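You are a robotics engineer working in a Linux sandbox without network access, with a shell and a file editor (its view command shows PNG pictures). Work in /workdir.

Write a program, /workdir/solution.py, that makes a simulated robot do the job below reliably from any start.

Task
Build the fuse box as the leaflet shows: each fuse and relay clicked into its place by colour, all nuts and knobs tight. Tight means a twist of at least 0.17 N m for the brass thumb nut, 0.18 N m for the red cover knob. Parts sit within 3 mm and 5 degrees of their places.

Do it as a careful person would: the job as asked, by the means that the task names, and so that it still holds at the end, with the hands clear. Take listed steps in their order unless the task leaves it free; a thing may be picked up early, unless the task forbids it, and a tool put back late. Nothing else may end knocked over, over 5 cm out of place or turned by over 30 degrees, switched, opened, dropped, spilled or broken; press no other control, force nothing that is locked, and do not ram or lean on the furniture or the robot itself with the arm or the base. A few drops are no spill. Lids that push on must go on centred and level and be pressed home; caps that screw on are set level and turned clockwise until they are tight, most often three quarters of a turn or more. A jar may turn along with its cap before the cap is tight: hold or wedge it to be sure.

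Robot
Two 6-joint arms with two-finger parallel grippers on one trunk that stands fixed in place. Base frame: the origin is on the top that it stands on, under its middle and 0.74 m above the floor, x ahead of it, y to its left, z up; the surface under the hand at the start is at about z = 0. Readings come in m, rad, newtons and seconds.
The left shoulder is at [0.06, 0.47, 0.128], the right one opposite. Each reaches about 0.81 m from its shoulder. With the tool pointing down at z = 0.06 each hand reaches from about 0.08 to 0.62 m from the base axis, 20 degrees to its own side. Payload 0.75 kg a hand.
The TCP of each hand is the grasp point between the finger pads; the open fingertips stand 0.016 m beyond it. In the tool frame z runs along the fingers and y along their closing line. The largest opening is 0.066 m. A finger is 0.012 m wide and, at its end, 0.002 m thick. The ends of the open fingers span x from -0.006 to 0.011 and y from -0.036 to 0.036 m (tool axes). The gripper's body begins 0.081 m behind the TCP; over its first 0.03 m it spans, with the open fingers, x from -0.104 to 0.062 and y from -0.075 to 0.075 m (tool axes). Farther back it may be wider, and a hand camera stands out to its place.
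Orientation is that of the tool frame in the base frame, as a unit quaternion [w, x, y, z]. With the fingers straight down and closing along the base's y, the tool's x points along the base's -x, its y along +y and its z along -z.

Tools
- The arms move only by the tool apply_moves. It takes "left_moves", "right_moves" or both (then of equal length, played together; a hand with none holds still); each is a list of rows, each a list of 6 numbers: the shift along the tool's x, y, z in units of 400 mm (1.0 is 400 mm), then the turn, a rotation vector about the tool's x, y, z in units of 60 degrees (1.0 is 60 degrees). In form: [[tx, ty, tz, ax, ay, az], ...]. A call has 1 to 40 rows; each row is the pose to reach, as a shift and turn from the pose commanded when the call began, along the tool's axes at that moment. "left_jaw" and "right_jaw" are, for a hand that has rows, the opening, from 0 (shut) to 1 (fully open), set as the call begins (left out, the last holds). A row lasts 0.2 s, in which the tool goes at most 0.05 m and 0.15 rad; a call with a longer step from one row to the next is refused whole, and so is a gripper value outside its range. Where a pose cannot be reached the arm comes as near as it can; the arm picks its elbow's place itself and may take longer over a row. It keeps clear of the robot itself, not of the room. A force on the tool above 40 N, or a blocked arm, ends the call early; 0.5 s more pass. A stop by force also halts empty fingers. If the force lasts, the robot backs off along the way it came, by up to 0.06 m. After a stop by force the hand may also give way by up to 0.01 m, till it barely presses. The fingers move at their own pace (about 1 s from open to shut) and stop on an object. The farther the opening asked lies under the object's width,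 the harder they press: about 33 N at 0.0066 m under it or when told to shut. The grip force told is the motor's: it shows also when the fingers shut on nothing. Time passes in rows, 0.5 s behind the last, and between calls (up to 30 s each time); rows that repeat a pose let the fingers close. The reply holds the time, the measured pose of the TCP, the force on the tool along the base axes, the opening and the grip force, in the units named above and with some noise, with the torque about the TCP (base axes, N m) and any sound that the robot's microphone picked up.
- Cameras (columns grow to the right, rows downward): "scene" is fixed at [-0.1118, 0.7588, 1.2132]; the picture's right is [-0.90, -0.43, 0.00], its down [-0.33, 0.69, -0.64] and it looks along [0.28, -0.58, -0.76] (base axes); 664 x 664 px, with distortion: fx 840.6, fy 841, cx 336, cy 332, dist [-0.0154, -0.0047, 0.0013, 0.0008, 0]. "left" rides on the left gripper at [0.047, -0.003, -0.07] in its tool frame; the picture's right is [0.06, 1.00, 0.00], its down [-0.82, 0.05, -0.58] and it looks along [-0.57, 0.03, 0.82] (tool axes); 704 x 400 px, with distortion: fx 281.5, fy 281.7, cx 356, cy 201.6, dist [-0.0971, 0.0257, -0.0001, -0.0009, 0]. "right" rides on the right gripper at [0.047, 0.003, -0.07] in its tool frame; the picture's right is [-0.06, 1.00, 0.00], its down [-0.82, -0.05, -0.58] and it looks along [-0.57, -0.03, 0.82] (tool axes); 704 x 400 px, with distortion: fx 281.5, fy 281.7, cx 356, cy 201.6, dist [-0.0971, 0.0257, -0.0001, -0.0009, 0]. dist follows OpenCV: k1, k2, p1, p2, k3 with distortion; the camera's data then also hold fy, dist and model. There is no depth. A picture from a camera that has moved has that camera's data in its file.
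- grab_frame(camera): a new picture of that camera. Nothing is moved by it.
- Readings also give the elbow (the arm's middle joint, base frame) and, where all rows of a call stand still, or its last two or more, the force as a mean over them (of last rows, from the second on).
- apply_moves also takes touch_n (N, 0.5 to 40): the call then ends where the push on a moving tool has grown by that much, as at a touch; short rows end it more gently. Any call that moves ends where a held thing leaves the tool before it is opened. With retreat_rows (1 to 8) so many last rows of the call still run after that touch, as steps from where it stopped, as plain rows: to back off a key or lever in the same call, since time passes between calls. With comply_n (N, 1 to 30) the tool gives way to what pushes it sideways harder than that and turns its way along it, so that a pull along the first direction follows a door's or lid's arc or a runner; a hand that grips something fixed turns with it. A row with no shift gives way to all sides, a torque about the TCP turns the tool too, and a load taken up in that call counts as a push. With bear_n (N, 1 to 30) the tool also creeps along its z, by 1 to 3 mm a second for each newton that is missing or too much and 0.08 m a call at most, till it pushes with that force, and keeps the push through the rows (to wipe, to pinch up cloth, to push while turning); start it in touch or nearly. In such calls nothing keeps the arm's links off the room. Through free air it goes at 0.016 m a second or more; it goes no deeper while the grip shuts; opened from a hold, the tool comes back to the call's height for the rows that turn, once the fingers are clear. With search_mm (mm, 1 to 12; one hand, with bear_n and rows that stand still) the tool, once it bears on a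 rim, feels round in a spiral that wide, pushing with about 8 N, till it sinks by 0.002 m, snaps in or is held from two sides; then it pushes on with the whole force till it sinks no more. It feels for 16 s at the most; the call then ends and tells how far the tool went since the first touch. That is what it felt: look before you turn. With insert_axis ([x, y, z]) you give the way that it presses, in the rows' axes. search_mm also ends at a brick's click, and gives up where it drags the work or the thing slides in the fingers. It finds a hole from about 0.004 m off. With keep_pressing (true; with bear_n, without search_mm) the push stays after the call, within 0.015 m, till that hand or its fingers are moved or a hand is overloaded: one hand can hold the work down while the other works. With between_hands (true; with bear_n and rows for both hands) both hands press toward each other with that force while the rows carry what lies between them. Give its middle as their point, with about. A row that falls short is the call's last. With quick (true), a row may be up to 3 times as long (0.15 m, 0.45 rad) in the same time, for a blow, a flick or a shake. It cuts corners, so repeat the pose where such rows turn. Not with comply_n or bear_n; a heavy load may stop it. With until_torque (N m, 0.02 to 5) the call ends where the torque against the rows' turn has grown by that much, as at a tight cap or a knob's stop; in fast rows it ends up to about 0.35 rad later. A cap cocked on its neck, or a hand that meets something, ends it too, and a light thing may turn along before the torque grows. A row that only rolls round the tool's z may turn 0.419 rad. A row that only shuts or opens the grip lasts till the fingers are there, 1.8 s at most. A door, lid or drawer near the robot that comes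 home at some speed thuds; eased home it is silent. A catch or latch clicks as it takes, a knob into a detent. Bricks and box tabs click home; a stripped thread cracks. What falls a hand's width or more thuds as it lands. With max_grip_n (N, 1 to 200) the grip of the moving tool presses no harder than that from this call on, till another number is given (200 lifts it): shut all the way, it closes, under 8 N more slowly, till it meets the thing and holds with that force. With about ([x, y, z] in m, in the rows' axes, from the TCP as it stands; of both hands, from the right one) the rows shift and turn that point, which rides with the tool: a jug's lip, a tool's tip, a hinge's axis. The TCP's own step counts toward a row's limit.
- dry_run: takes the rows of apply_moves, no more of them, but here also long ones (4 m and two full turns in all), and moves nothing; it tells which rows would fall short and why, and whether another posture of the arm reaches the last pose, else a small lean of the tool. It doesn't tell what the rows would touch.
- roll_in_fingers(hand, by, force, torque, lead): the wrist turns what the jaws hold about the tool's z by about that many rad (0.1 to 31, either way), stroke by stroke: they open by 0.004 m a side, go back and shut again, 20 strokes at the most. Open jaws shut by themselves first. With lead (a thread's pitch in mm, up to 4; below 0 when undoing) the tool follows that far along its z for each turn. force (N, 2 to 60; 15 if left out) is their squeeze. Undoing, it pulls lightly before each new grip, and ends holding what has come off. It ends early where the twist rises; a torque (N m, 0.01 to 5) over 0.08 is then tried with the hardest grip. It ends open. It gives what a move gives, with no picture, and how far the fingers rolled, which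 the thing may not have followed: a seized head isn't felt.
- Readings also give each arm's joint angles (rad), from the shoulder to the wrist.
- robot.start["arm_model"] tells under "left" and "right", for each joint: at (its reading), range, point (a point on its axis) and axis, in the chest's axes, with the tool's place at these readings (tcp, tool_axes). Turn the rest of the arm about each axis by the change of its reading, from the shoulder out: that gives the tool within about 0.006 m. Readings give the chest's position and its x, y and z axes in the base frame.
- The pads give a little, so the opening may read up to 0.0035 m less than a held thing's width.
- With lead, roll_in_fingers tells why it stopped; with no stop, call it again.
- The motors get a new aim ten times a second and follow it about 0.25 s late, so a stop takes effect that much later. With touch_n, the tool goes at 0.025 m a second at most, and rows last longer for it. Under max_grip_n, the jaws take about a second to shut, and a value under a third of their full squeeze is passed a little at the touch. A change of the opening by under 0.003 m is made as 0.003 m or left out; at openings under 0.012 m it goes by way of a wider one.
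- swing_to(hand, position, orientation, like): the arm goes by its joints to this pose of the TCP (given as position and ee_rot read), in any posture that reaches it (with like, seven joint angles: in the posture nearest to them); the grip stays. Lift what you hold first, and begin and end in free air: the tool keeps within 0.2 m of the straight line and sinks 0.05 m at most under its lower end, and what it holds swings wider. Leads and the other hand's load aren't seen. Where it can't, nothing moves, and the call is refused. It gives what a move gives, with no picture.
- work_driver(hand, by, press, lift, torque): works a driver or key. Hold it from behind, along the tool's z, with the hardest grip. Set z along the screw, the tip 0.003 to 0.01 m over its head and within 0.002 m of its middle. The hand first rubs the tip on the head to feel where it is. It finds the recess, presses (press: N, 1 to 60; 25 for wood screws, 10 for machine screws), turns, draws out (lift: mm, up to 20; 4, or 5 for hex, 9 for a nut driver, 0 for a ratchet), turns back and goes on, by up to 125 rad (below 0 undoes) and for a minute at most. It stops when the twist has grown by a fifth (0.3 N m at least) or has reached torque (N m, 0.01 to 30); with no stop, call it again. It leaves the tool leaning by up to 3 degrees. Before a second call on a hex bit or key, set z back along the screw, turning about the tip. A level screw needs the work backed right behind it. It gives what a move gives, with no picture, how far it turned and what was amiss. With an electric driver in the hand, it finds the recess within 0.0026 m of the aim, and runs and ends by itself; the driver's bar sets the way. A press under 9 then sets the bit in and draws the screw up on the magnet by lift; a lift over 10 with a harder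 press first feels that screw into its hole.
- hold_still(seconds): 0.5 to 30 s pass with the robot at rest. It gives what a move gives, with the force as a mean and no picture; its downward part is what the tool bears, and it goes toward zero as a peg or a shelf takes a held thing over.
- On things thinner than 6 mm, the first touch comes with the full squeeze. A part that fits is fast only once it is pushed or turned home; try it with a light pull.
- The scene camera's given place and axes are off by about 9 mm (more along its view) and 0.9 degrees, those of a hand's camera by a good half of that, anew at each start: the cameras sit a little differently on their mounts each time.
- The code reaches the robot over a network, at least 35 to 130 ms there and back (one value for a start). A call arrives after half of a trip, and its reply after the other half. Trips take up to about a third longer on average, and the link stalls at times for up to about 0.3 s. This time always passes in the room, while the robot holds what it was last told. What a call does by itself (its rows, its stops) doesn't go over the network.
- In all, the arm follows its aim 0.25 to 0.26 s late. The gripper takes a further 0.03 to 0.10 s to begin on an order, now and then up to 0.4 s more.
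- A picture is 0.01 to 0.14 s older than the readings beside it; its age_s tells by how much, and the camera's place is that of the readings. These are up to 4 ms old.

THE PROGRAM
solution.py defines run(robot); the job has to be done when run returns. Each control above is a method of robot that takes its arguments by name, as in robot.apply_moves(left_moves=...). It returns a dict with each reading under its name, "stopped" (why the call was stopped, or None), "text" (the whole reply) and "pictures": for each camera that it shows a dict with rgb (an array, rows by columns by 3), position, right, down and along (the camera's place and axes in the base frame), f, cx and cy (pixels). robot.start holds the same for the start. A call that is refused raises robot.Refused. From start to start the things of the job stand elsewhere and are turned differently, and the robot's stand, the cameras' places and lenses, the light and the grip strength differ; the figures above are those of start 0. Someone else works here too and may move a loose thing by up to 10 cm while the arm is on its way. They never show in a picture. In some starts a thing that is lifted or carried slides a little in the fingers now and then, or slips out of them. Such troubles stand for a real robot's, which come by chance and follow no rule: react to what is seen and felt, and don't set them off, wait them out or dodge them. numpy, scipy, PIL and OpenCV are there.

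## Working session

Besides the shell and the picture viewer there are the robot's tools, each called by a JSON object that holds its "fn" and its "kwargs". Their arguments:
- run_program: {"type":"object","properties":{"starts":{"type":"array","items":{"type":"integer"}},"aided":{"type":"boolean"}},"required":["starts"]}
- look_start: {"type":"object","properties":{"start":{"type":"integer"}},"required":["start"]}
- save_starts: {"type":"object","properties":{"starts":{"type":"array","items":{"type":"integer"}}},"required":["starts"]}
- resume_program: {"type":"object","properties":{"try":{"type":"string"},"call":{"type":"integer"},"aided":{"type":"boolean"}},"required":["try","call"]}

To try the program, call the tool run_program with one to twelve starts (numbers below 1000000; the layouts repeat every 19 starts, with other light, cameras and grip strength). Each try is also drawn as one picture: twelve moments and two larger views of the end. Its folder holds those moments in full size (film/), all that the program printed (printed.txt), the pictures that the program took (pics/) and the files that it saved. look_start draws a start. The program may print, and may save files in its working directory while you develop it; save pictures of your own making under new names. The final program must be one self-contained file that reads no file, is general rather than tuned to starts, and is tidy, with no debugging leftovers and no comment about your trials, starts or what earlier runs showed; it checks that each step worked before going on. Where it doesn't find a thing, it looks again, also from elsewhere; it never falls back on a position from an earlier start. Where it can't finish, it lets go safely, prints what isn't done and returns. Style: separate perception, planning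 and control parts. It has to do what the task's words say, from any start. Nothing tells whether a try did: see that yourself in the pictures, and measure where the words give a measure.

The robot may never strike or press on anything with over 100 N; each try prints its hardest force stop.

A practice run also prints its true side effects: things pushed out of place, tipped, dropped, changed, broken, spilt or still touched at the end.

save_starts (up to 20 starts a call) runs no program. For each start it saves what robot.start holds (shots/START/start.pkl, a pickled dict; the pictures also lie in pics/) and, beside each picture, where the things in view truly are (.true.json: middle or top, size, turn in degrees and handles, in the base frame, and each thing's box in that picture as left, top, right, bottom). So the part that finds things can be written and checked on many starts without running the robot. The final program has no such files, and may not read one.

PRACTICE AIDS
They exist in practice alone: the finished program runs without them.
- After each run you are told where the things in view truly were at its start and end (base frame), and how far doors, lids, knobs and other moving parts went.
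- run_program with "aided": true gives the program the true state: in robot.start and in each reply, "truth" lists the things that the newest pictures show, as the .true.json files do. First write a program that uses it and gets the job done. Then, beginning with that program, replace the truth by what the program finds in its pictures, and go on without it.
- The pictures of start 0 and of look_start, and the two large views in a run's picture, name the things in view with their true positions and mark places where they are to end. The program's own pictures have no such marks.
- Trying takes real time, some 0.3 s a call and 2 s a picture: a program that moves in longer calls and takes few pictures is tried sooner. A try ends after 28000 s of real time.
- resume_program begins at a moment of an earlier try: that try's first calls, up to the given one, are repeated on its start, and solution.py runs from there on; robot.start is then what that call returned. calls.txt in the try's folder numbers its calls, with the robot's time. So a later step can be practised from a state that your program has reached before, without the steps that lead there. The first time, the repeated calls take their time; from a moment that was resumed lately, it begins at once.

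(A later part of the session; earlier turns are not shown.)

View /workdir/tmp/sc0.png

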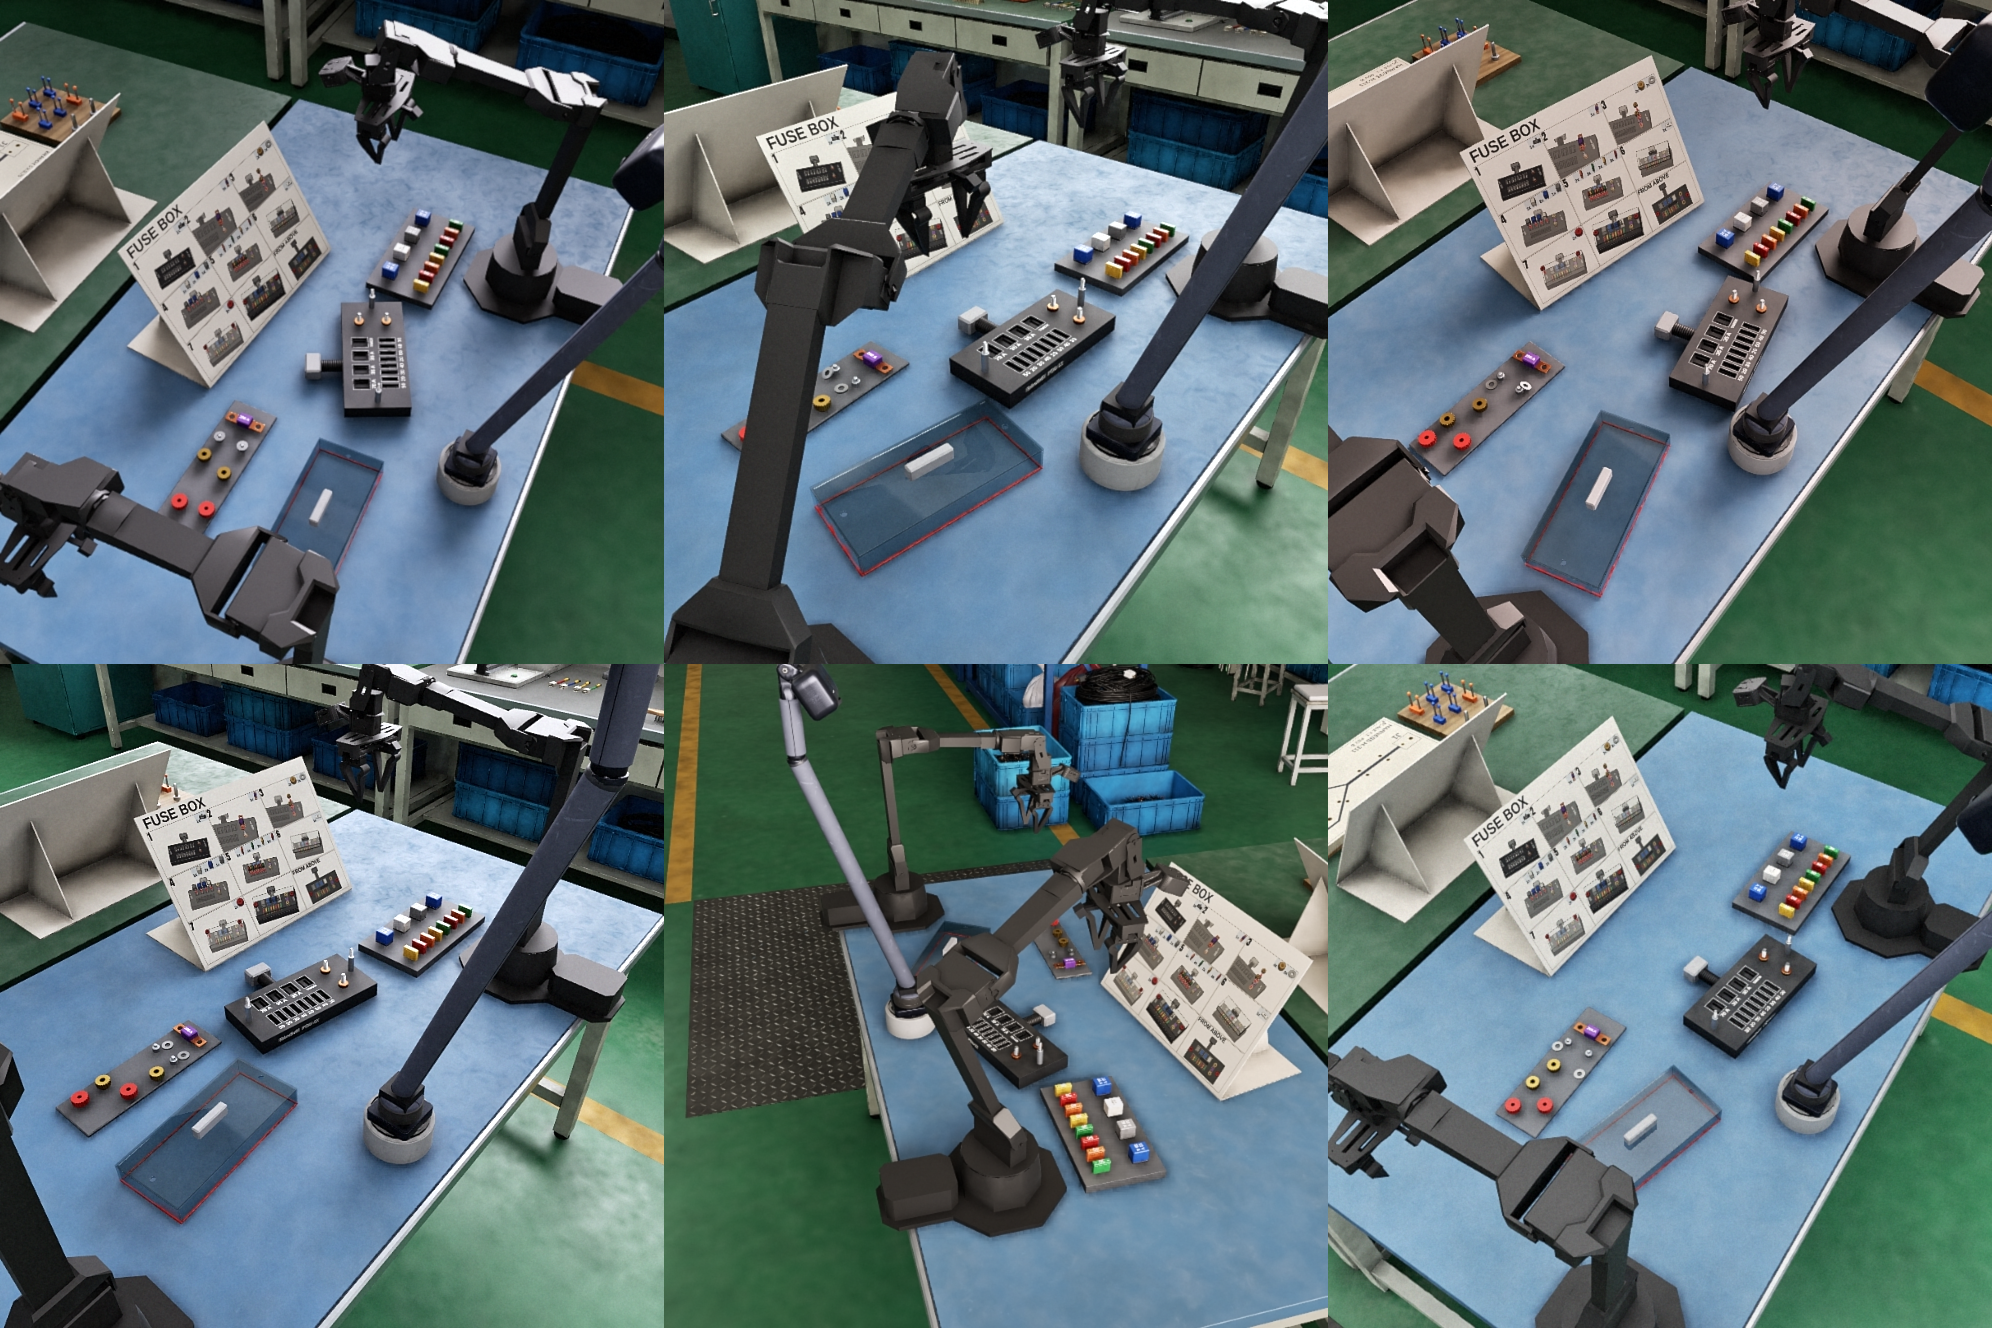

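```bash
cd /workdir; sed -n 1,110p tmp/all.txt | cut -c1-110
```

```text
0 L [0.3958, 0.4694, 0.2038] R [0.3127, -0.3413, 0.3404] [0.0, 0.0002, 0.1281] [-0.1118  0.7588  1.2132] 840.6
     fuse box body [0.268, -0.143, 0.039] -63.0 [0.248, 0.184, 0.079]
     main fuse [0.38, 0.068, 0.014] -89.0 [0.019, 0.07, 0.016]
     flat washer [0.358, 0.115, 0.016] -90.0 [0.019, 0.019, 0.002]
     flat washer [0.402, 0.115, 0.016] -90.0 [0.019, 0.019, 0.002]
     clear cover [0.181, 0.175, 0.026] -88.0 [0.248, 0.116, 0.053]
     red blade fuse [0.225, -0.492, 0.022] -90.0 [0.009, 0.029, 0.033]
     yellow blade fuse [0.225, -0.352, 0.022] -90.0 [0.009, 0.029, 0.033]
     green blade fuse [0.225, -0.548, 0.022] -90.0 [0.009, 0.029, 0.033]
     orange blade fuse [0.225, -0.408, 0.022] -90.0 [0.009, 0.029, 0.033]
     yellow blade fuse [0.225, -0.436, 0.022] -90.0 [0.009, 0.029, 0.033]
     red blade fuse [0.225, -0.38, 0.022] -90.0 [0.009, 0.029, 0.033]
     orange blade fuse [0.225, -0.52, 0.022] -90.0 [0.009, 0.029, 0.033]
     green blade fuse [0.225, -0.464, 0.022] -90.0 [0.009, 0.029, 0.033]
     grey power relay [0.295, -0.479, 0.024] -90.0 [0.022, 0.028, 0.037]
     blue power relay [0.295, -0.363, 0.024] -90.0 [0.022, 0.028, 0.037]
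     blue power relay [0.295, -0.537, 0.024] -90.0 [0.022, 0.028, 0.037]
1 L [0.2889, -0.0005, 0.2181] R [0.363, -0.4663, 0.2423] [-0.0001, -0.0, 0.128] [-0.2475  0.5359  0.6274] 663.
     fuse box body [0.247, -0.114, 0.039] -93.0 [0.248, 0.184, 0.079]
     main fuse [0.375, 0.067, 0.014] -90.0 [0.019, 0.07, 0.016]
     flat washer [0.368, 0.134, 0.007] -88.0 [0.019, 0.019, 0.002]
     flat washer [0.404, 0.127, 0.012] -87.0 [0.019, 0.019, 0.002]
     clear cover [0.151, 0.178, 0.026] -103.0 [0.248, 0.116, 0.053]
     red blade fuse [0.225, -0.492, 0.022] -90.0 [0.009, 0.029, 0.033]
     yellow blade fuse [0.225, -0.352, 0.022] -90.0 [0.009, 0.029, 0.033]
     green blade fuse [0.225, -0.548, 0.022] -90.0 [0.009, 0.029, 0.033]
     orange blade fuse [0.225, -0.408, 0.022] -90.0 [0.009, 0.029, 0.033]
     yellow blade fuse [0.225, -0.436, 0.022] -90.0 [0.009, 0.029, 0.033]
     red blade fuse [0.225, -0.38, 0.022] -90.0 [0.009, 0.029, 0.033]
     orange blade fuse [0.225, -0.52, 0.022] -90.0 [0.009, 0.029, 0.033]
     green blade fuse [0.225, -0.464, 0.022] -90.0 [0.009, 0.029, 0.033]
     grey power relay [0.295, -0.479, 0.024] -90.0 [0.022, 0.028, 0.037]
     blue power relay [0.295, -0.363, 0.024] -90.0 [0.022, 0.028, 0.037]
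     blue power relay [0.295, -0.537, 0.024] -90.0 [0.022, 0.028, 0.037]
2 L [0.3962, 0.4696, 0.2542] R [0.3098, -0.4646, 0.2604] [0.0, -0.0, 0.128] [-0.2279  0.4955  0.929 ] 685.7 (6
     fuse box body [0.182, -0.123, 0.039] -77.0 [0.248, 0.184, 0.079]
     main fuse [0.384, 0.112, 0.014] -80.0 [0.019, 0.07, 0.016]
     flat washer [0.356, 0.153, 0.012] -78.0 [0.019, 0.019, 0.002]
     flat washer [0.404, 0.184, 0.007] -92.0 [0.019, 0.019, 0.002]
     clear cover [0.127, 0.221, 0.026] -73.0 [0.248, 0.116, 0.053]
     red blade fuse [0.225, -0.442, 0.022] -90.0 [0.009, 0.029, 0.033]
     yellow blade fuse [0.225, -0.302, 0.022] -90.0 [0.009, 0.029, 0.033]
     green blade fuse [0.225, -0.498, 0.022] -90.0 [0.009, 0.029, 0.033]
     orange blade fuse [0.225, -0.358, 0.022] -90.0 [0.009, 0.029, 0.033]
     yellow blade fuse [0.225, -0.386, 0.022] -90.0 [0.009, 0.029, 0.033]
     red blade fuse [0.225, -0.33, 0.022] -90.0 [0.009, 0.029, 0.033]
     orange blade fuse [0.225, -0.47, 0.022] -90.0 [0.009, 0.029, 0.033]
     green blade fuse [0.225, -0.414, 0.022] -90.0 [0.009, 0.029, 0.033]
     grey power relay [0.295, -0.429, 0.024] -90.0 [0.022, 0.028, 0.037]
     blue power relay [0.295, -0.313, 0.024] -90.0 [0.022, 0.028, 0.037]
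     blue power relay [0.295, -0.487, 0.024] -90.0 [0.022, 0.028, 0.037]
3 L [0.3965, 0.4709, 0.2795] R [0.3901, -0.4247, 0.2855] [-0.0001, 0.0001, 0.1281] [-0.3315  0.5272  0.7704] 6
     fuse box body [0.33, -0.132, 0.039] -101.0 [0.248, 0.184, 0.079]
     main fuse [0.385, 0.059, 0.014] -92.0 [0.019, 0.07, 0.016]
     flat washer [0.358, 0.095, 0.007] -89.0 [0.019, 0.019, 0.002]
     flat washer [0.397, 0.096, 0.007] -87.0 [0.019, 0.019, 0.002]
     clear cover [0.197, 0.176, 0.026] -85.0 [0.248, 0.116, 0.053]
     red blade fuse [0.225, -0.492, 0.022] -90.0 [0.009, 0.029, 0.033]
     yellow blade fuse [0.225, -0.352, 0.022] -90.0 [0.009, 0.029, 0.033]
     green blade fuse [0.225, -0.548, 0.022] -90.0 [0.009, 0.029, 0.033]
     orange blade fuse [0.225, -0.408, 0.022] -90.0 [0.009, 0.029, 0.033]
     yellow blade fuse [0.225, -0.436, 0.022] -90.0 [0.009, 0.029, 0.033]
     red blade fuse [0.225, -0.38, 0.022] -90.0 [0.009, 0.029, 0.033]
     orange blade fuse [0.225, -0.52, 0.022] -90.0 [0.009, 0.029, 0.033]
     green blade fuse [0.225, -0.464, 0.022] -90.0 [0.009, 0.029, 0.033]
     grey power relay [0.295, -0.479, 0.024] -90.0 [0.022, 0.028, 0.037]
     blue power relay [0.295, -0.363, 0.024] -90.0 [0.022, 0.028, 0.037]
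     blue power relay [0.295, -0.537, 0.024] -90.0 [0.022, 0.028, 0.037]
4 L [0.3956, 0.4704, 0.2031] R [0.2657, -0.3678, 0.35] [-0.0, -0.0002, 0.1281] [-0.2    -1.4435  1.0644] 879.2
     fuse box body [0.199, -0.106, 0.039] -70.0 [0.248, 0.184, 0.079]
     main fuse [0.381, 0.119, 0.014] -90.0 [0.019, 0.07, 0.016]
     flat washer [0.358, 0.165, 0.016] -90.0 [0.019, 0.019, 0.002]
     flat washer [0.402, 0.165, 0.016] -90.0 [0.019, 0.019, 0.002]
     clear cover [0.127, 0.205, 0.026] -122.0 [0.248, 0.116, 0.053]
     red blade fuse [0.225, -0.442, 0.022] -90.0 [0.009, 0.029, 0.033]
     yellow blade fuse [0.225, -0.302, 0.022] -90.0 [0.009, 0.029, 0.033]
     green blade fuse [0.225, -0.498, 0.022] -90.0 [0.009, 0.029, 0.033]
     orange blade fuse [0.225, -0.358, 0.022] -90.0 [0.009, 0.029, 0.033]
     yellow blade fuse [0.225, -0.386, 0.022] -90.0 [0.009, 0.029, 0.033]
     red blade fuse [0.225, -0.33, 0.022] -90.0 [0.009, 0.029, 0.033]
     orange blade fuse [0.225, -0.47, 0.022] -90.0 [0.009, 0.029, 0.033]
     green blade fuse [0.225, -0.414, 0.022] -90.0 [0.009, 0.029, 0.033]
     grey power relay [0.295, -0.429, 0.024] -90.0 [0.022, 0.028, 0.037]
     blue power relay [0.295, -0.313, 0.024] -90.0 [0.022, 0.028, 0.037]
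     blue power relay [0.295, -0.487, 0.024] -90.0 [0.022, 0.028, 0.037]
5 L [0.395, 0.4694, 0.203] R [0.2697, -0.3827, 0.3227] [0.0, -0.0001, 0.128] [-0.1716  0.6991  1.2085] 825.5 (
     fuse box body [0.22, -0.151, 0.039] -97.0 [0.248, 0.184, 0.079]
     main fuse [0.378, 0.078, 0.014] -88.0 [0.019, 0.07, 0.016]
     flat washer [0.349, 0.155, 0.007] -93.0 [0.019, 0.019, 0.002]
     flat washer [0.414, 0.13, 0.007] -89.0 [0.019, 0.019, 0.002]
     clear cover [0.192, 0.201, 0.026] -105.0 [0.248, 0.116, 0.053]
     red blade fuse [0.225, -0.492, 0.022] -90.0 [0.009, 0.029, 0.033]
     yellow blade fuse [0.225, -0.352, 0.022] -90.0 [0.009, 0.029, 0.033]
     green blade fuse [0.225, -0.548, 0.022] -90.0 [0.009, 0.029, 0.033]
     orange blade fuse [0.225, -0.408, 0.022] -90.0 [0.009, 0.029, 0.033]
     yellow blade fuse [0.225, -0.436, 0.022] -90.0 [0.009, 0.029, 0.033]
     red blade fuse [0.225, -0.38, 0.022] -90.0 [0.009, 0.029, 0.033]
     orange blade fuse [0.225, -0.52, 0.022] -90.0 [0.009, 0.029, 0.033]
     green blade fuse [0.225, -0.464, 0.022] -90.0 [0.009, 0.029, 0.033]
     grey power relay [0.295, -0.479, 0.024] -90.0 [0.022, 0.028, 0.037]
     blue power relay [0.295, -0.363, 0.024] -90.0 [0.022, 0.028, 0.037]
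     blue power relay [0.295, -0.537, 0.024] -90.0 [0.022, 0.028, 0.037]
6 L [0.2885, -0.0068, 0.2128] R [0.3443, -0.4385, 0.3231] [0.0, -0.0, 0.1282] [-0.0663 -0.9603  0.3932] 808.4 
     fuse box body [0.327, -0.153, 0.039] -93.0 [0.248, 0.184, 0.079]
     main fuse [0.38, 0.06, 0.014] -90.0 [0.019, 0.07, 0.016]
     flat washer [0.36, 0.101, 0.012] -101.0 [0.019, 0.019, 0.002]
     flat washer [0.412, 0.13, 0.007] -92.0 [0.019, 0.019, 0.002]
     clear cover [0.195, 0.195, 0.026] -70.0 [0.248, 0.116, 0.053]
     red blade fuse [0.225, -0.492, 0.022] -90.0 [0.009, 0.029, 0.033]
     yellow blade fuse [0.225, -0.352, 0.022] -90.0 [0.009, 0.029, 0.033]
```

View /workdir/tmp/sc6.png

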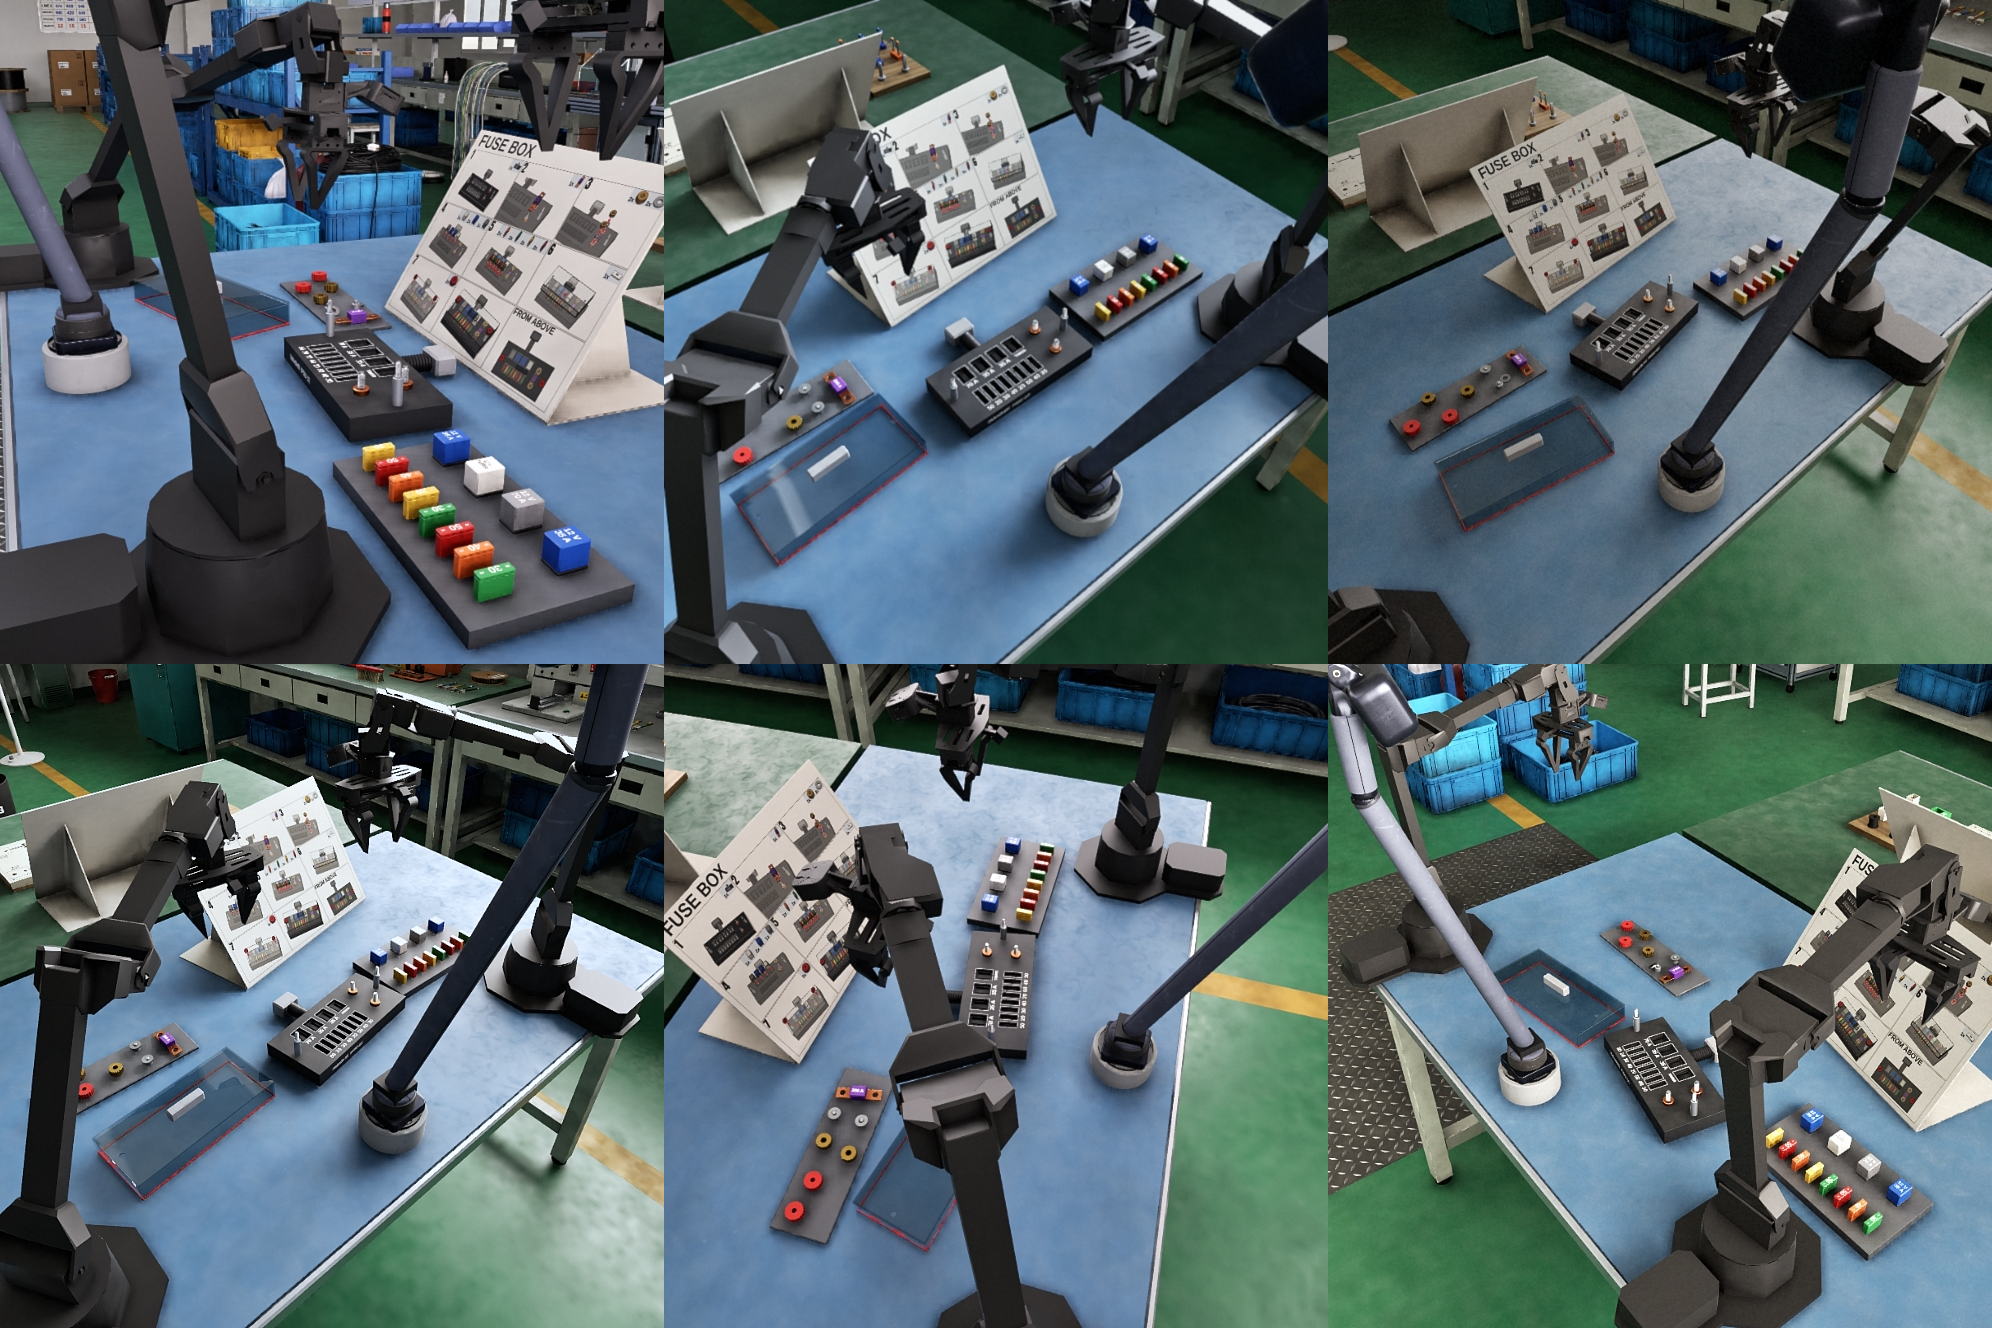

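View /workdir/tmp/sc12.png

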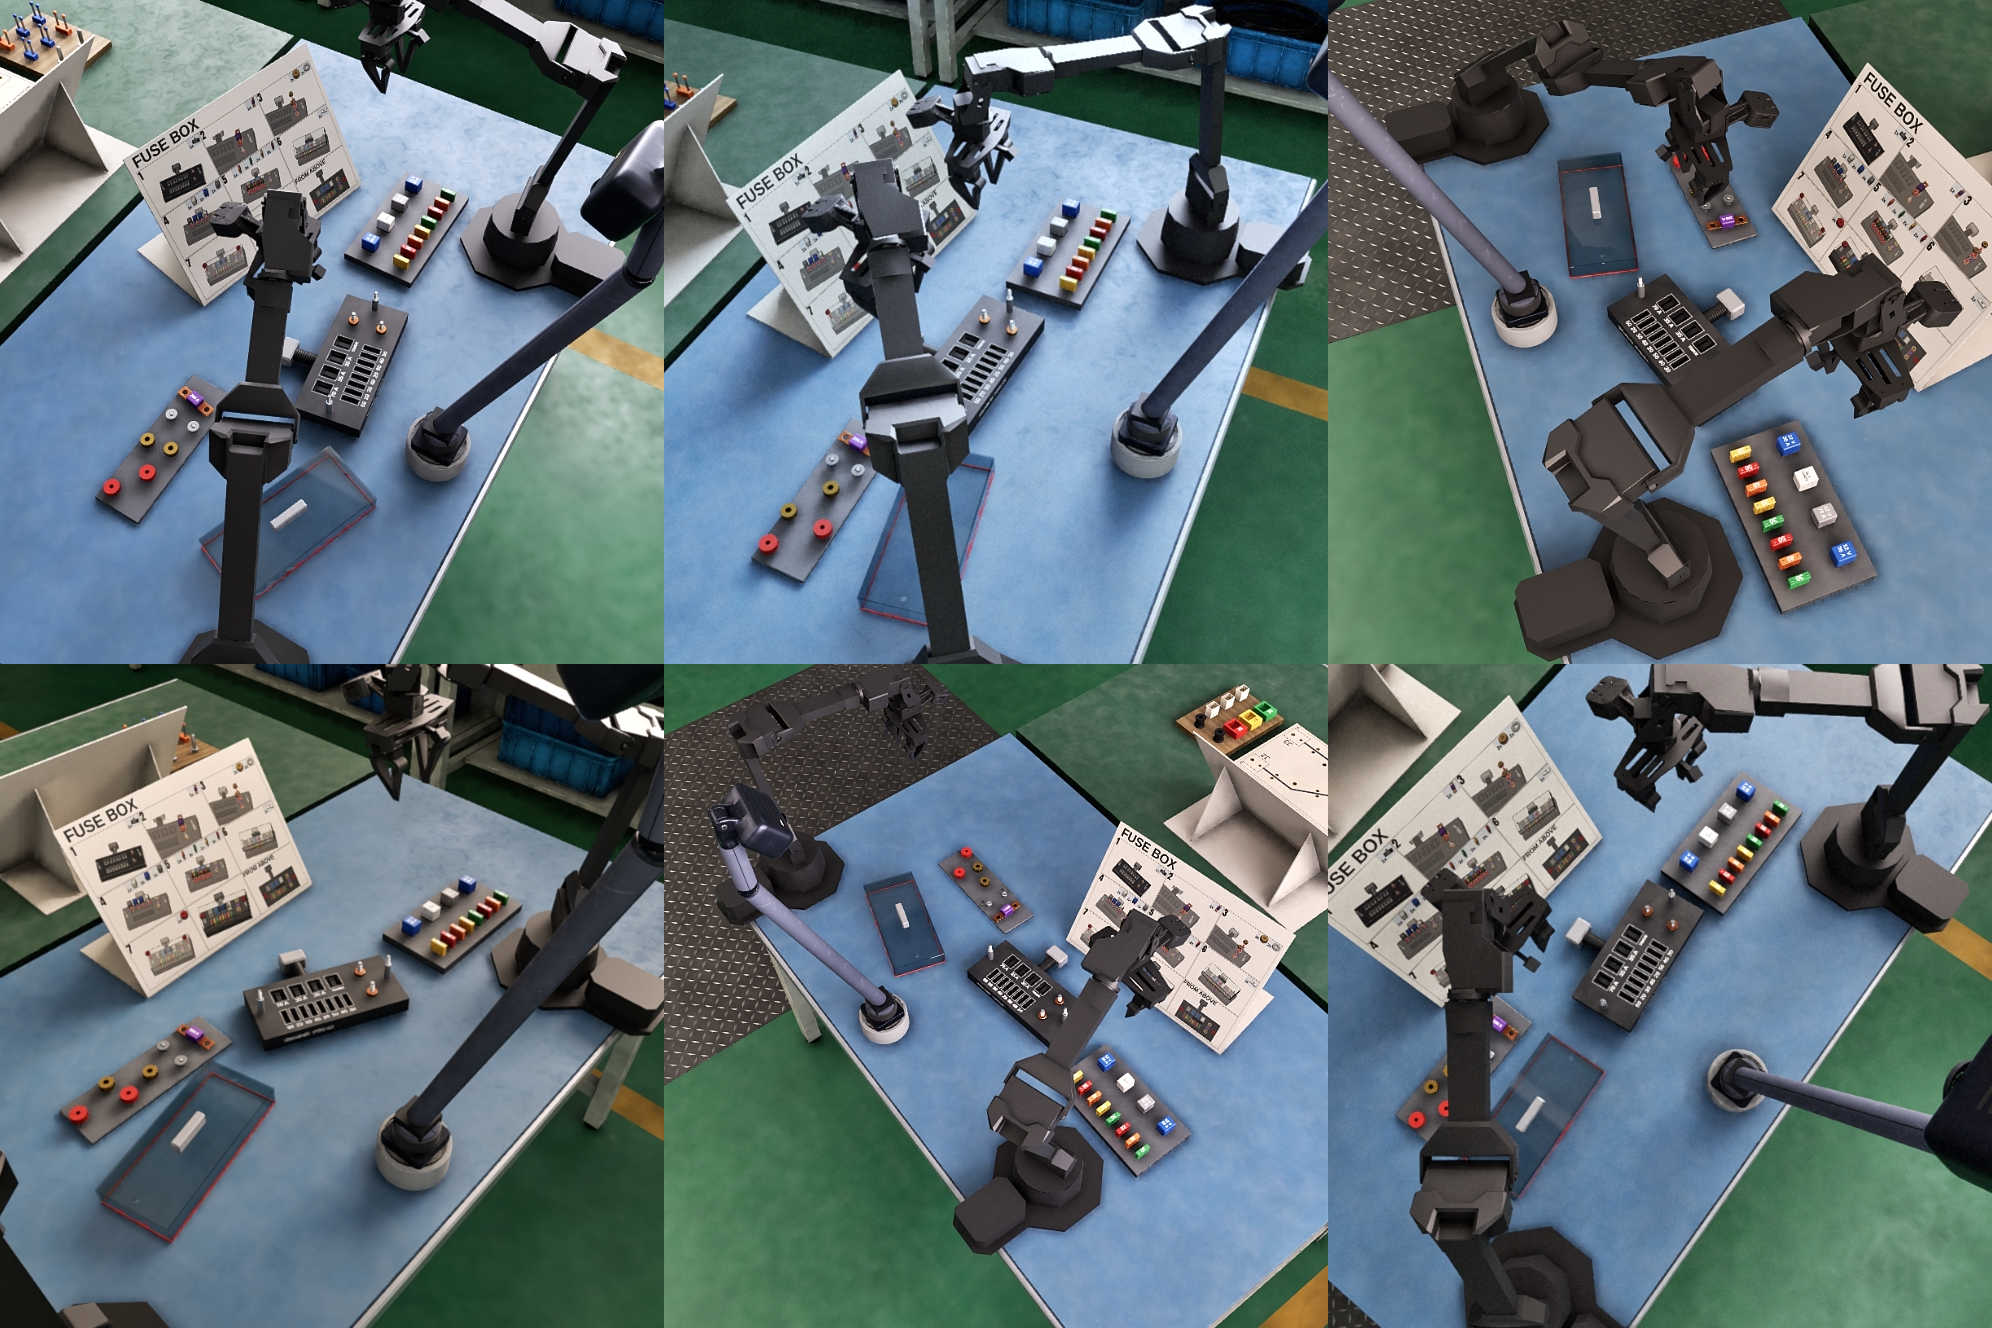

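```bash
cd /workdir; mkdir -p dev; cat > dev/base0.py <<'EOF'
import numpy as np, cv2, pickle, time
from scipy.spatial.transform import Rotation as Rot
DOWN=np.diag([-1.,1,-1])
def rz(a): return Rot.from_euler('z',a,degrees=True).as_matrix()
def ry(a): return Rot.from_euler('y',a,degrees=True).as_matrix()
def rx(a): return Rot.from_euler('x',a,degrees=True).as_matrix()
def qm(q): return Rot.from_quat([q[1],q[2],q[3],q[0]]).as_matrix()
class Bot:
    def __init__(s,robot):
        s.r=robot; s.last=robot.start; s.n=0
    def pose(s,h): return np.array(s.last[h+'_position']),qm(s.last[h+'_ee_rot'])
    def go(s,h,p,R,jaw=None,step=0.03,**kw):
        p0,R0=s.pose(h)
        d=R0.T@(np.array(p)-p0); w=Rot.from_matrix(R0.T@R).as_rotvec()
        n=int(max(1,np.ceil(np.linalg.norm(d)/step),np.ceil(np.linalg.norm(w)/0.12)))
        rows=[list(np.r_[d*k/n/0.4,w*k/n/np.radians(60)]) for k in range(1,n+1)]
        a={h+'_moves':rows}
        if jaw is not None: a[h+'_jaw']=jaw
        t=time.time()
        s.last=s.r.apply_moves(**a,**kw)
        p1,R1=s.pose(h)
        print('go',h,np.round(p,4),'err',np.round((p1-p)*1000,1),np.round(np.degrees(Rot.from_matrix(R1@R.T).as_rotvec()),2),'F',s.last[h+'_contact_force'],s.last['stopped'],list(s.last.get('pictures',{})),round(time.time()-t,2),s.last['time'])
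        return s.last
    def pic(s,c,name):
        t=time.time()
        r=s.r.grab_frame(camera=c)
        pickle.dump((r,{k:v for k,v in s.last.items() if k!='pictures'}),open(f'{s.n:03d}_{name}.pkl','wb')); s.n+=1
        print('pic',name,round(time.time()-t,2),list(r.keys()))
        return r
EOF
cat dev/base0.py > solution.py; cat >> solution.py <<'EOF'
def run(robot):
    b=Bot(robot)
    print(robot.start.get('truth'))
    r=b.go('right',[0.36,-0.2,0.25],ry(-25)@DOWN); print(r['text'])
    r=b.pic('right','leaf'); print(r['text'])
    b.pic('scene','leaf')
    for y in (-0.09,-0.2,-0.3):
        b.go('right',[0.42,y,0.2],ry(-45)@DOWN)
        b.pic('right','leaf')
        b.go('right',[0.40,y,0.14],ry(-35)@DOWN)
        b.pic('right','leaf')
    b.go('right',[0.3,-0.14,0.16],ry(15)@DOWN)
    r=b.pic('right','box'); print(r.get('truth'))
    b.go('right',[0.26,-0.14,0.12],rz(27)@DOWN)
    b.pic('right','box')
    b.go('right',[0.28,-0.45,0.12],DOWN)
    b.pic('right','tray')
    b.go('left',[0.39,0.17,0.12],DOWN)
    r=b.pic('left','tray'); print(r.get('truth'))
    b.go('left',[0.39,0.10,0.06],DOWN)
    b.pic('left','tray')
    b.go('left',[0.39,0.2,0.06],DOWN)
    b.pic('left','tray')
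    b.go('left',[0.39,0.2,0.14],DOWN)
    b.go('left',[0.2,0.17,0.14],DOWN)
    b.pic('left','cover')
EOF
```

```text
(no output)
```

{"fn": "run_program", "kwargs": {"starts": [0], "aided": true}}

```text
start 0: the program ran to its end; ended at 26 s after 30 calls; force stops 0; side effects: none; picture: runs/002_start0/film.png
truly, at the start (base frame, m): fuse box body middle [0.268, -0.143, 0.039], turned -63.0 degrees; main fuse middle [0.38, 0.068, 0.014], turned -89.0 degrees; flat washer middle [0.358, 0.115, 0.016], turned -90.0 degrees; flat washer middle [0.402, 0.115, 0.016], turned -90.0 degrees; clear cover middle [0.181, 0.175, 0.026], turned -88.0 degrees; red blade fuse middle [0.225, -0.492, 0.022], turned -90.0 degrees; yellow blade fuse middle [0.225, -0.352, 0.022], turned -90.0 degrees; green blade fuse middle [0.225, -0.548, 0.022], turned -90.0 degrees; orange blade fuse middle [0.225, -0.408, 0.022], turned -90.0 degrees; yellow blade fuse middle [0.225, -0.436, 0.022], turned -90.0 degrees; red blade fuse middle [0.225, -0.38, 0.022], turned -90.0 degrees; orange blade fuse middle [0.225, -0.52, 0.022], turned -90.0 degrees; green blade fuse middle [0.225, -0.464, 0.022], turned -90.0 degrees; grey power relay middle [0.295, -0.479, 0.024], turned -90.0 degrees; blue power relay middle [0.295, -0.363, 0.024], turned -90.0 degrees; blue power relay middle [0.295, -0.537, 0.024], turned -90.0 degrees
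truly, at the end (base frame, m): fuse box body middle [0.268, -0.143, 0.039], turned -63.0 degrees; main fuse middle [0.38, 0.068, 0.014], turned -89.0 degrees; flat washer middle [0.358, 0.115, 0.016], turned -90.0 degrees; flat washer middle [0.402, 0.115, 0.016], turned -90.0 degrees; clear cover middle [0.181, 0.175, 0.026], turned -88.0 degrees; red blade fuse middle [0.225, -0.492, 0.022], turned -90.0 degrees; yellow blade fuse middle [0.225, -0.352, 0.022], turned -90.0 degrees; green blade fuse middle [0.225, -0.548, 0.022], turned -90.0 degrees; orange blade fuse middle [0.225, -0.408, 0.022], turned -90.0 degrees; yellow blade fuse middle [0.225, -0.436, 0.022], turned -90.0 degrees; red blade fuse middle [0.225, -0.38, 0.022], turned -90.0 degrees; orange blade fuse middle [0.225, -0.52, 0.022], turned -90.0 degrees; green blade fuse middle [0.225, -0.464, 0.022], turned -90.0 degrees; grey power relay middle [0.295, -0.479, 0.024], turned -90.0 degrees; blue power relay middle [0.295, -0.363, 0.024], turned -90.0 degrees; blue power relay middle [0.295, -0.537, 0.024], turned -90.0 degrees
 [0.402, 0.115, 0.016], 'size': [0.019, 0.019, 0.002], 'yaw': -90.0, 'tilt': 0, 'foot_top_z': [0.015, 0.018]}, {'name': 'clear cover', 'centre': [0.181, 0.175, 0.026], 'size': [0.248, 0.116, 0.053], 'yaw': -88.0, 'tilt': 0, 'foot_top_z': [0.0, 0.053]}, {'name': 'red blade fuse', 'centre': [0.225, -0.492, 0.022], 'size': [0.009, 0.029, 0.033], 'yaw': -90.0, 'tilt': 0, 'foot_top_z': [0.005, 0.038]}, {'name': 'yellow blade fuse', 'centre': [0.225, -0.352, 0.022], 'size': [0.009, 0.029, 0.033], 'yaw': -90.0, 'tilt': 0, 'foot_top_z': [0.005, 0.038]}, {'name': 'green blade fuse', 'centre': [0.225, -0.548, 0.022], 'size': [0.009, 0.029, 0.033], 'yaw': -90.0, 'tilt': 0, 'foot_top_z':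 [0.005, 0.038]}, {'name': 'orange blade fuse', 'centre': [0.225, -0.408, 0.022], 'size': [0.009, 0.029, 0.033], 'yaw': -90.0, 'tilt': 0, 'foot_top_z': [0.005, 0.038]}, {'name': 'yellow blade fuse', 'centre': [0.225, -0.436, 0.022], 'size': [0.009, 0.029, 0.033], 'yaw': -90.0, 'tilt': 0, 'foot_top_z': [0.005, 0.038]}, {'name': 'red blade fuse', 'centre': [0.225, -0.38, 0.022], 'size': [0.009, 0.029, 0.033], 'yaw': -90.0, 'tilt': 0, 'foot_top_z': [0.005, 0.038]}, {'name': 'orange blade fuse', 'centre': [0.225, -0.52, 0.022], 'size': [0.009, 0.029, 0.033], 'yaw': -90.0, 'tilt': 0, 'foot_top_z': [0.005, 0.038]}, {'name': 'green blade fuse', 'centre': [0.225, -0.464, 0.022], 'size': [0.009, 0.029, 0.033], 'yaw': -90.0, 'tilt': 0, 'foot_top_z': [0.005, 0.038]}, {'name': 'grey power relay', 'centre': [0.295, -0.479, 0.024], 'size': [0.022, 0.028, 0.037], 'yaw': -90.0, 'tilt': 0, 'foot_top_z': [0.005, 0.042]}, {'name': 'blue power relay', 'centre': [0.295, -0.363, 0.024], 'size': [0.022, 0.028, 0.037], 'yaw': -90.0, 'tilt': 0, 'foot_top_z': [0.005, 0.042]}, {'name': 'blue power relay', 'centre': [0.295, -0.537, 0.024], 'size': [0.022, 0.028, 0.037], 'yaw': -90.0, 'tilt': 0, 'foot_top_z': [0.005, 0.042]}]
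go left [0.39 0.1  0.06] err [1.3 1.6 1.4] [0.34 0.   0.  ] F [-5.5, 6.8, -0.6] None [] 0.78 20.9
pic tray 0.53 ['stopped', 'text', 'taken', 'truth', 'pictures']
go left [0.39 0.2  0.06] err [-1.3 -2.4 -8.6] [0.69 0.69 0.34] F [7.8, -6.1, -1.4] None [] 0.81 22.4
pic tray 0.53 ['stopped', 'text', 'taken', 'truth', 'pictures']
go left [0.39 0.2  0.14] err [-0.3  0.6 -2.1] [ 0.   -0.11  0.11] F [1.5, -0.2, -3.4] None [] 0.77 23.6
go left [0.2  0.17 0.14] err [ 0.5 -1.1  2.8] [-0.34 -0.69 -0.11] F [2.5, -6.6, 1.7] None [] 1.25 25.5
pic cover 0.74 ['stopped', 'text', 'taken', 'truth', 'pictures']
```

```bash
cd /workdir; ls -R runs/002_start0; cut -c1-300 runs/002_start0/printed.txt; cut -c1-200 runs/002_start0/calls.txt | head
```

```text
runs/002_start0:
000_leaf.pkl
001_leaf.pkl
002_leaf.pkl
003_leaf.pkl
004_leaf.pkl
005_leaf.pkl
006_leaf.pkl
007_leaf.pkl
008_box.pkl
009_box.pkl
010_tray.pkl
011_tray.pkl
012_tray.pkl
013_tray.pkl
014_cover.pkl
calls.txt
film
film.png
pics
printed.txt
solution.py

runs/002_start0/film:
00_0s.png
01_2s.png
02_2s.png
03_7s.png
04_7s.png
05_14s.png
06_14s.png
07_19s.png
08_19s.png
09_26s.png
10_26s.png
11_26s.png

runs/002_start0/pics:
000_left.json
000_left.png
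000_right.json
000_right.png
000_scene.json
000_scene.png
002_right.json
002_right.png
003_scene.json
003_scene.png
005_right.json
005_right.png
007_right.json
007_right.png
009_right.json
009_right.png
012_right.json
012_right.png
014_right.json
014_right.png
016_right.json
016_right.png
018_right.json
018_right.png
021_right.json
021_right.png
023_right.json
023_right.png
026_left.json
026_left.png
028_left.json
028_left.png
030_left.json
030_left.png
034_left.json
034_left.png
[{'name': 'fuse box body', 'centre': [0.268, -0.143, 0.039], 'size': [0.248, 0.184, 0.079], 'yaw': -63.0, 'tilt': 0, 'foot_top_z': [0.0, 0.079]}, {'name': 'main fuse', 'centre': [0.38, 0.068, 0.014], 'size': [0.019, 0.07, 0.016], 'yaw': -89.0, 'tilt': 0, 'foot_top_z': [0.006, 0.022]}, {'name': 'flat
go right [ 0.36 -0.2   0.25] err [-0.5 -1.1  3.6] [ 0.2  -0.18  0.16] F [0.6, 0.5, 3.8] None [] 1.0 1.8
time: 1.8
left_position: [0.3957, 0.4695, 0.2037]
left_ee_rot: [-0.006, 0.0, 1.0, 0.001]
left_contact_force: [0.6, 0.6, 0.9]
left_moment: [0.03, 0.22, -0.03]
left_width: 0.0659
left_grip_force: 0.1
left_joint angles: [0.003, -0.066, 0.0, 1.731, -0.002, 1.491, 0.002]
left_elbow: [0.099, 0.4701, 0.4311]
right_position: [0.3595, -0.2011, 0.2536]
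right_ee_rot: [0.218, -0.001, 0.976, 0.002]
right_contact_force: [0.6, 0.5, 3.8]
right_moment: [-0.09, 0.19, -0.09]
right_width: 0.0659
right_grip_force: 0.0
right_joint angles: [0.895, -0.054, 0.0, 1.613, -0.347, 1.309, 0.935]
right_elbow: [0.087, -0.4359, 0.4309]
right joints allow a turn about the tool's z of: [2.094, -4.014]
chest position: [0.0, 0.0002, 0.1281]
chest axes: [[1.0, 0.0, 0.0], [0.0, 1.0, 0.0], [0.0, 0.0, 1.0]]
pic leaf 0.94 ['stopped', 'text', 'taken', 'truth', 'pictures']
taken
pic leaf 0.67 ['stopped', 'text', 'taken', 'truth', 'pictures']
go right [ 0.42 -0.09  0.2 ] err [-0.9 -1.4 -7.3] [-0.91  0.59 -0.5 ] F [-3.8, -7.5, -1.5] None [] 0.94 3.6
pic leaf 0.59 ['stopped', 'text', 'taken', 'truth', 'pictures']
go right [ 0.4  -0.09  0.14] err [2.9 3.2 7.7] [ 0.8  -1.11  0.13] F [0.3, 1.3, 2.2] None [] 0.53 4.6
pic leaf 0.44 ['stopped', 'text', 'taken', 'truth', 'pictures']
go right [ 0.42 -0.2   0.2 ] err [  2.    1.3 -10.6] [-0.72  1.42 -0.05] F [6.2, 6.8, 0.0] None [] 0.92 6.4
pic leaf 0.65 ['stopped', 'text', 'taken', 'truth', 'pictures']
go right [ 0.4  -0.2   0.14] err [ 0.7 -1.6 10.2] [ 0.55 -1.47  0.17] F [-0.5, 0.9, 2.8] None [] 0.57 7.4
pic leaf 0.7 ['stopped', 'text', 'taken', 'truth', 'pictures']
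go right [ 0.42 -0.3   0.2 ] err [ 0.5  1.3 -8.4] [ 0.07  1.31 -0.47] F [5.3, 4.7, 1.7] None [] 0.86 8.8
pic leaf 0.47 ['stopped', 'text', 'taken', 'truth', 'pictures']
go right [ 0.4  -0.3   0.14] err [-0.4 -0.5  7.2] [ 0.3  -1.11  0.57] F [0.3, 1.4, 3.2] None [] 0.69 10.0
pic leaf 0.55 ['stopped', 'text', 'taken', 'truth', 'pictures']
go right [ 0.3  -0.14  0.16] err [ 1.1 -5.1 -4.5] [-0.68 -0.07  0.09] F [-6.0, -5.9, -2.5] None [] 1.35 12.2
pic box 0.57 ['stopped', 'text', 'taken', 'truth', 'pictures']
[{'name': 'fuse box body', 'centre': [0.268, -0.143, 0.039], 'size': [0.248, 0.184, 0.079], 'yaw': -63.0, 'tilt': 0, 'foot_top_z': [0.0, 0.079]}, {'name': 'main fuse', 'centre': [0.38, 0.068, 0.014], 'size': [0.019, 0.07, 0.016], 'yaw': -89.0, 'tilt': 0, 'foot_top_z': [0.006, 0.022]}, {'name': 'flat
go right [ 0.26 -0.14  0.12] err [-1.1  5.3 -5.6] [-0.66  1.26 -0.51] F [4.5, 8.7, -0.1] None [] 0.97 13.8
pic box 0.77 ['stopped', 'text', 'taken', 'truth', 'pictures']
go right [ 0.28 -0.45  0.12] err [3.5 1.4 0.9] [ 1.15 -0.8   0.46] F [6.5, 0.3, -0.1] None [] 1.63 16.7
pic tray 0.56 ['stopped', 'text', 'taken', 'truth', 'pictures']
go left [0.39 0.17 0.12] err [-1.   3.2 -1.5] [ 0.69  0.11 -0.34] F [-5.3, 4.4, -0.1] None [] 1.69 19.5
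pic tray 0.74 ['stopped', 'text', 'taken', 'truth', 'pictures']
[{'name': 'fuse box body', 'centre': [0.268, -0.143, 0.039], 'size': [0.248, 0.184, 0.079], 'yaw': -63.0, 'tilt': 0, 'foot_top_z': [0.0, 0.079]}, {'name': 'main fuse', 'centre': [0.38, 0.068, 0.014], 'size': [0.019, 0.07, 0.016], 'yaw': -89.0, 'tilt': 0, 'foot_top_z': [0.006, 0.022]}, {'name': 'flat
go left [0.39 0.1  0.06] err [1.3 1.6 1.4] [0.34 0.   0.  ] F [-5.5, 6.8, -0.6] None [] 0.78 20.9
pic tray 0.53 ['stopped', 'text', 'taken', 'truth', 'pictures']
go left [0.39 0.2  0.06] err [-1.3 -2.4 -8.6] [0.69 0.69 0.34] F [7.8, -6.1, -1.4] None [] 0.81 22.4
pic tray 0.53 ['stopped', 'text', 'taken', 'truth', 'pictures']
go left [0.39 0.2  0.14] err [-0.3  0.6 -2.1] [ 0.   -0.11  0.11] F [1.5, -0.2, -3.4] None [] 0.77 23.6
go left [0.2  0.17 0.14] err [ 0.5 -1.1  2.8] [-0.34 -0.69 -0.11] F [2.5, -6.6, 1.7] None [] 1.25 25.5
pic cover 0.74 ['stopped', 'text', 'taken', 'truth', 'pictures']
1 1.8 s apply_moves
2 1.9 s grab_frame
3 1.9 s grab_frame
4 3.6 s apply_moves
5 3.7 s grab_frame
6 4.6 s apply_moves
7 4.7 s grab_frame
8 6.4 s apply_moves
9 6.4 s grab_frame
10 7.4 s apply_moves
```

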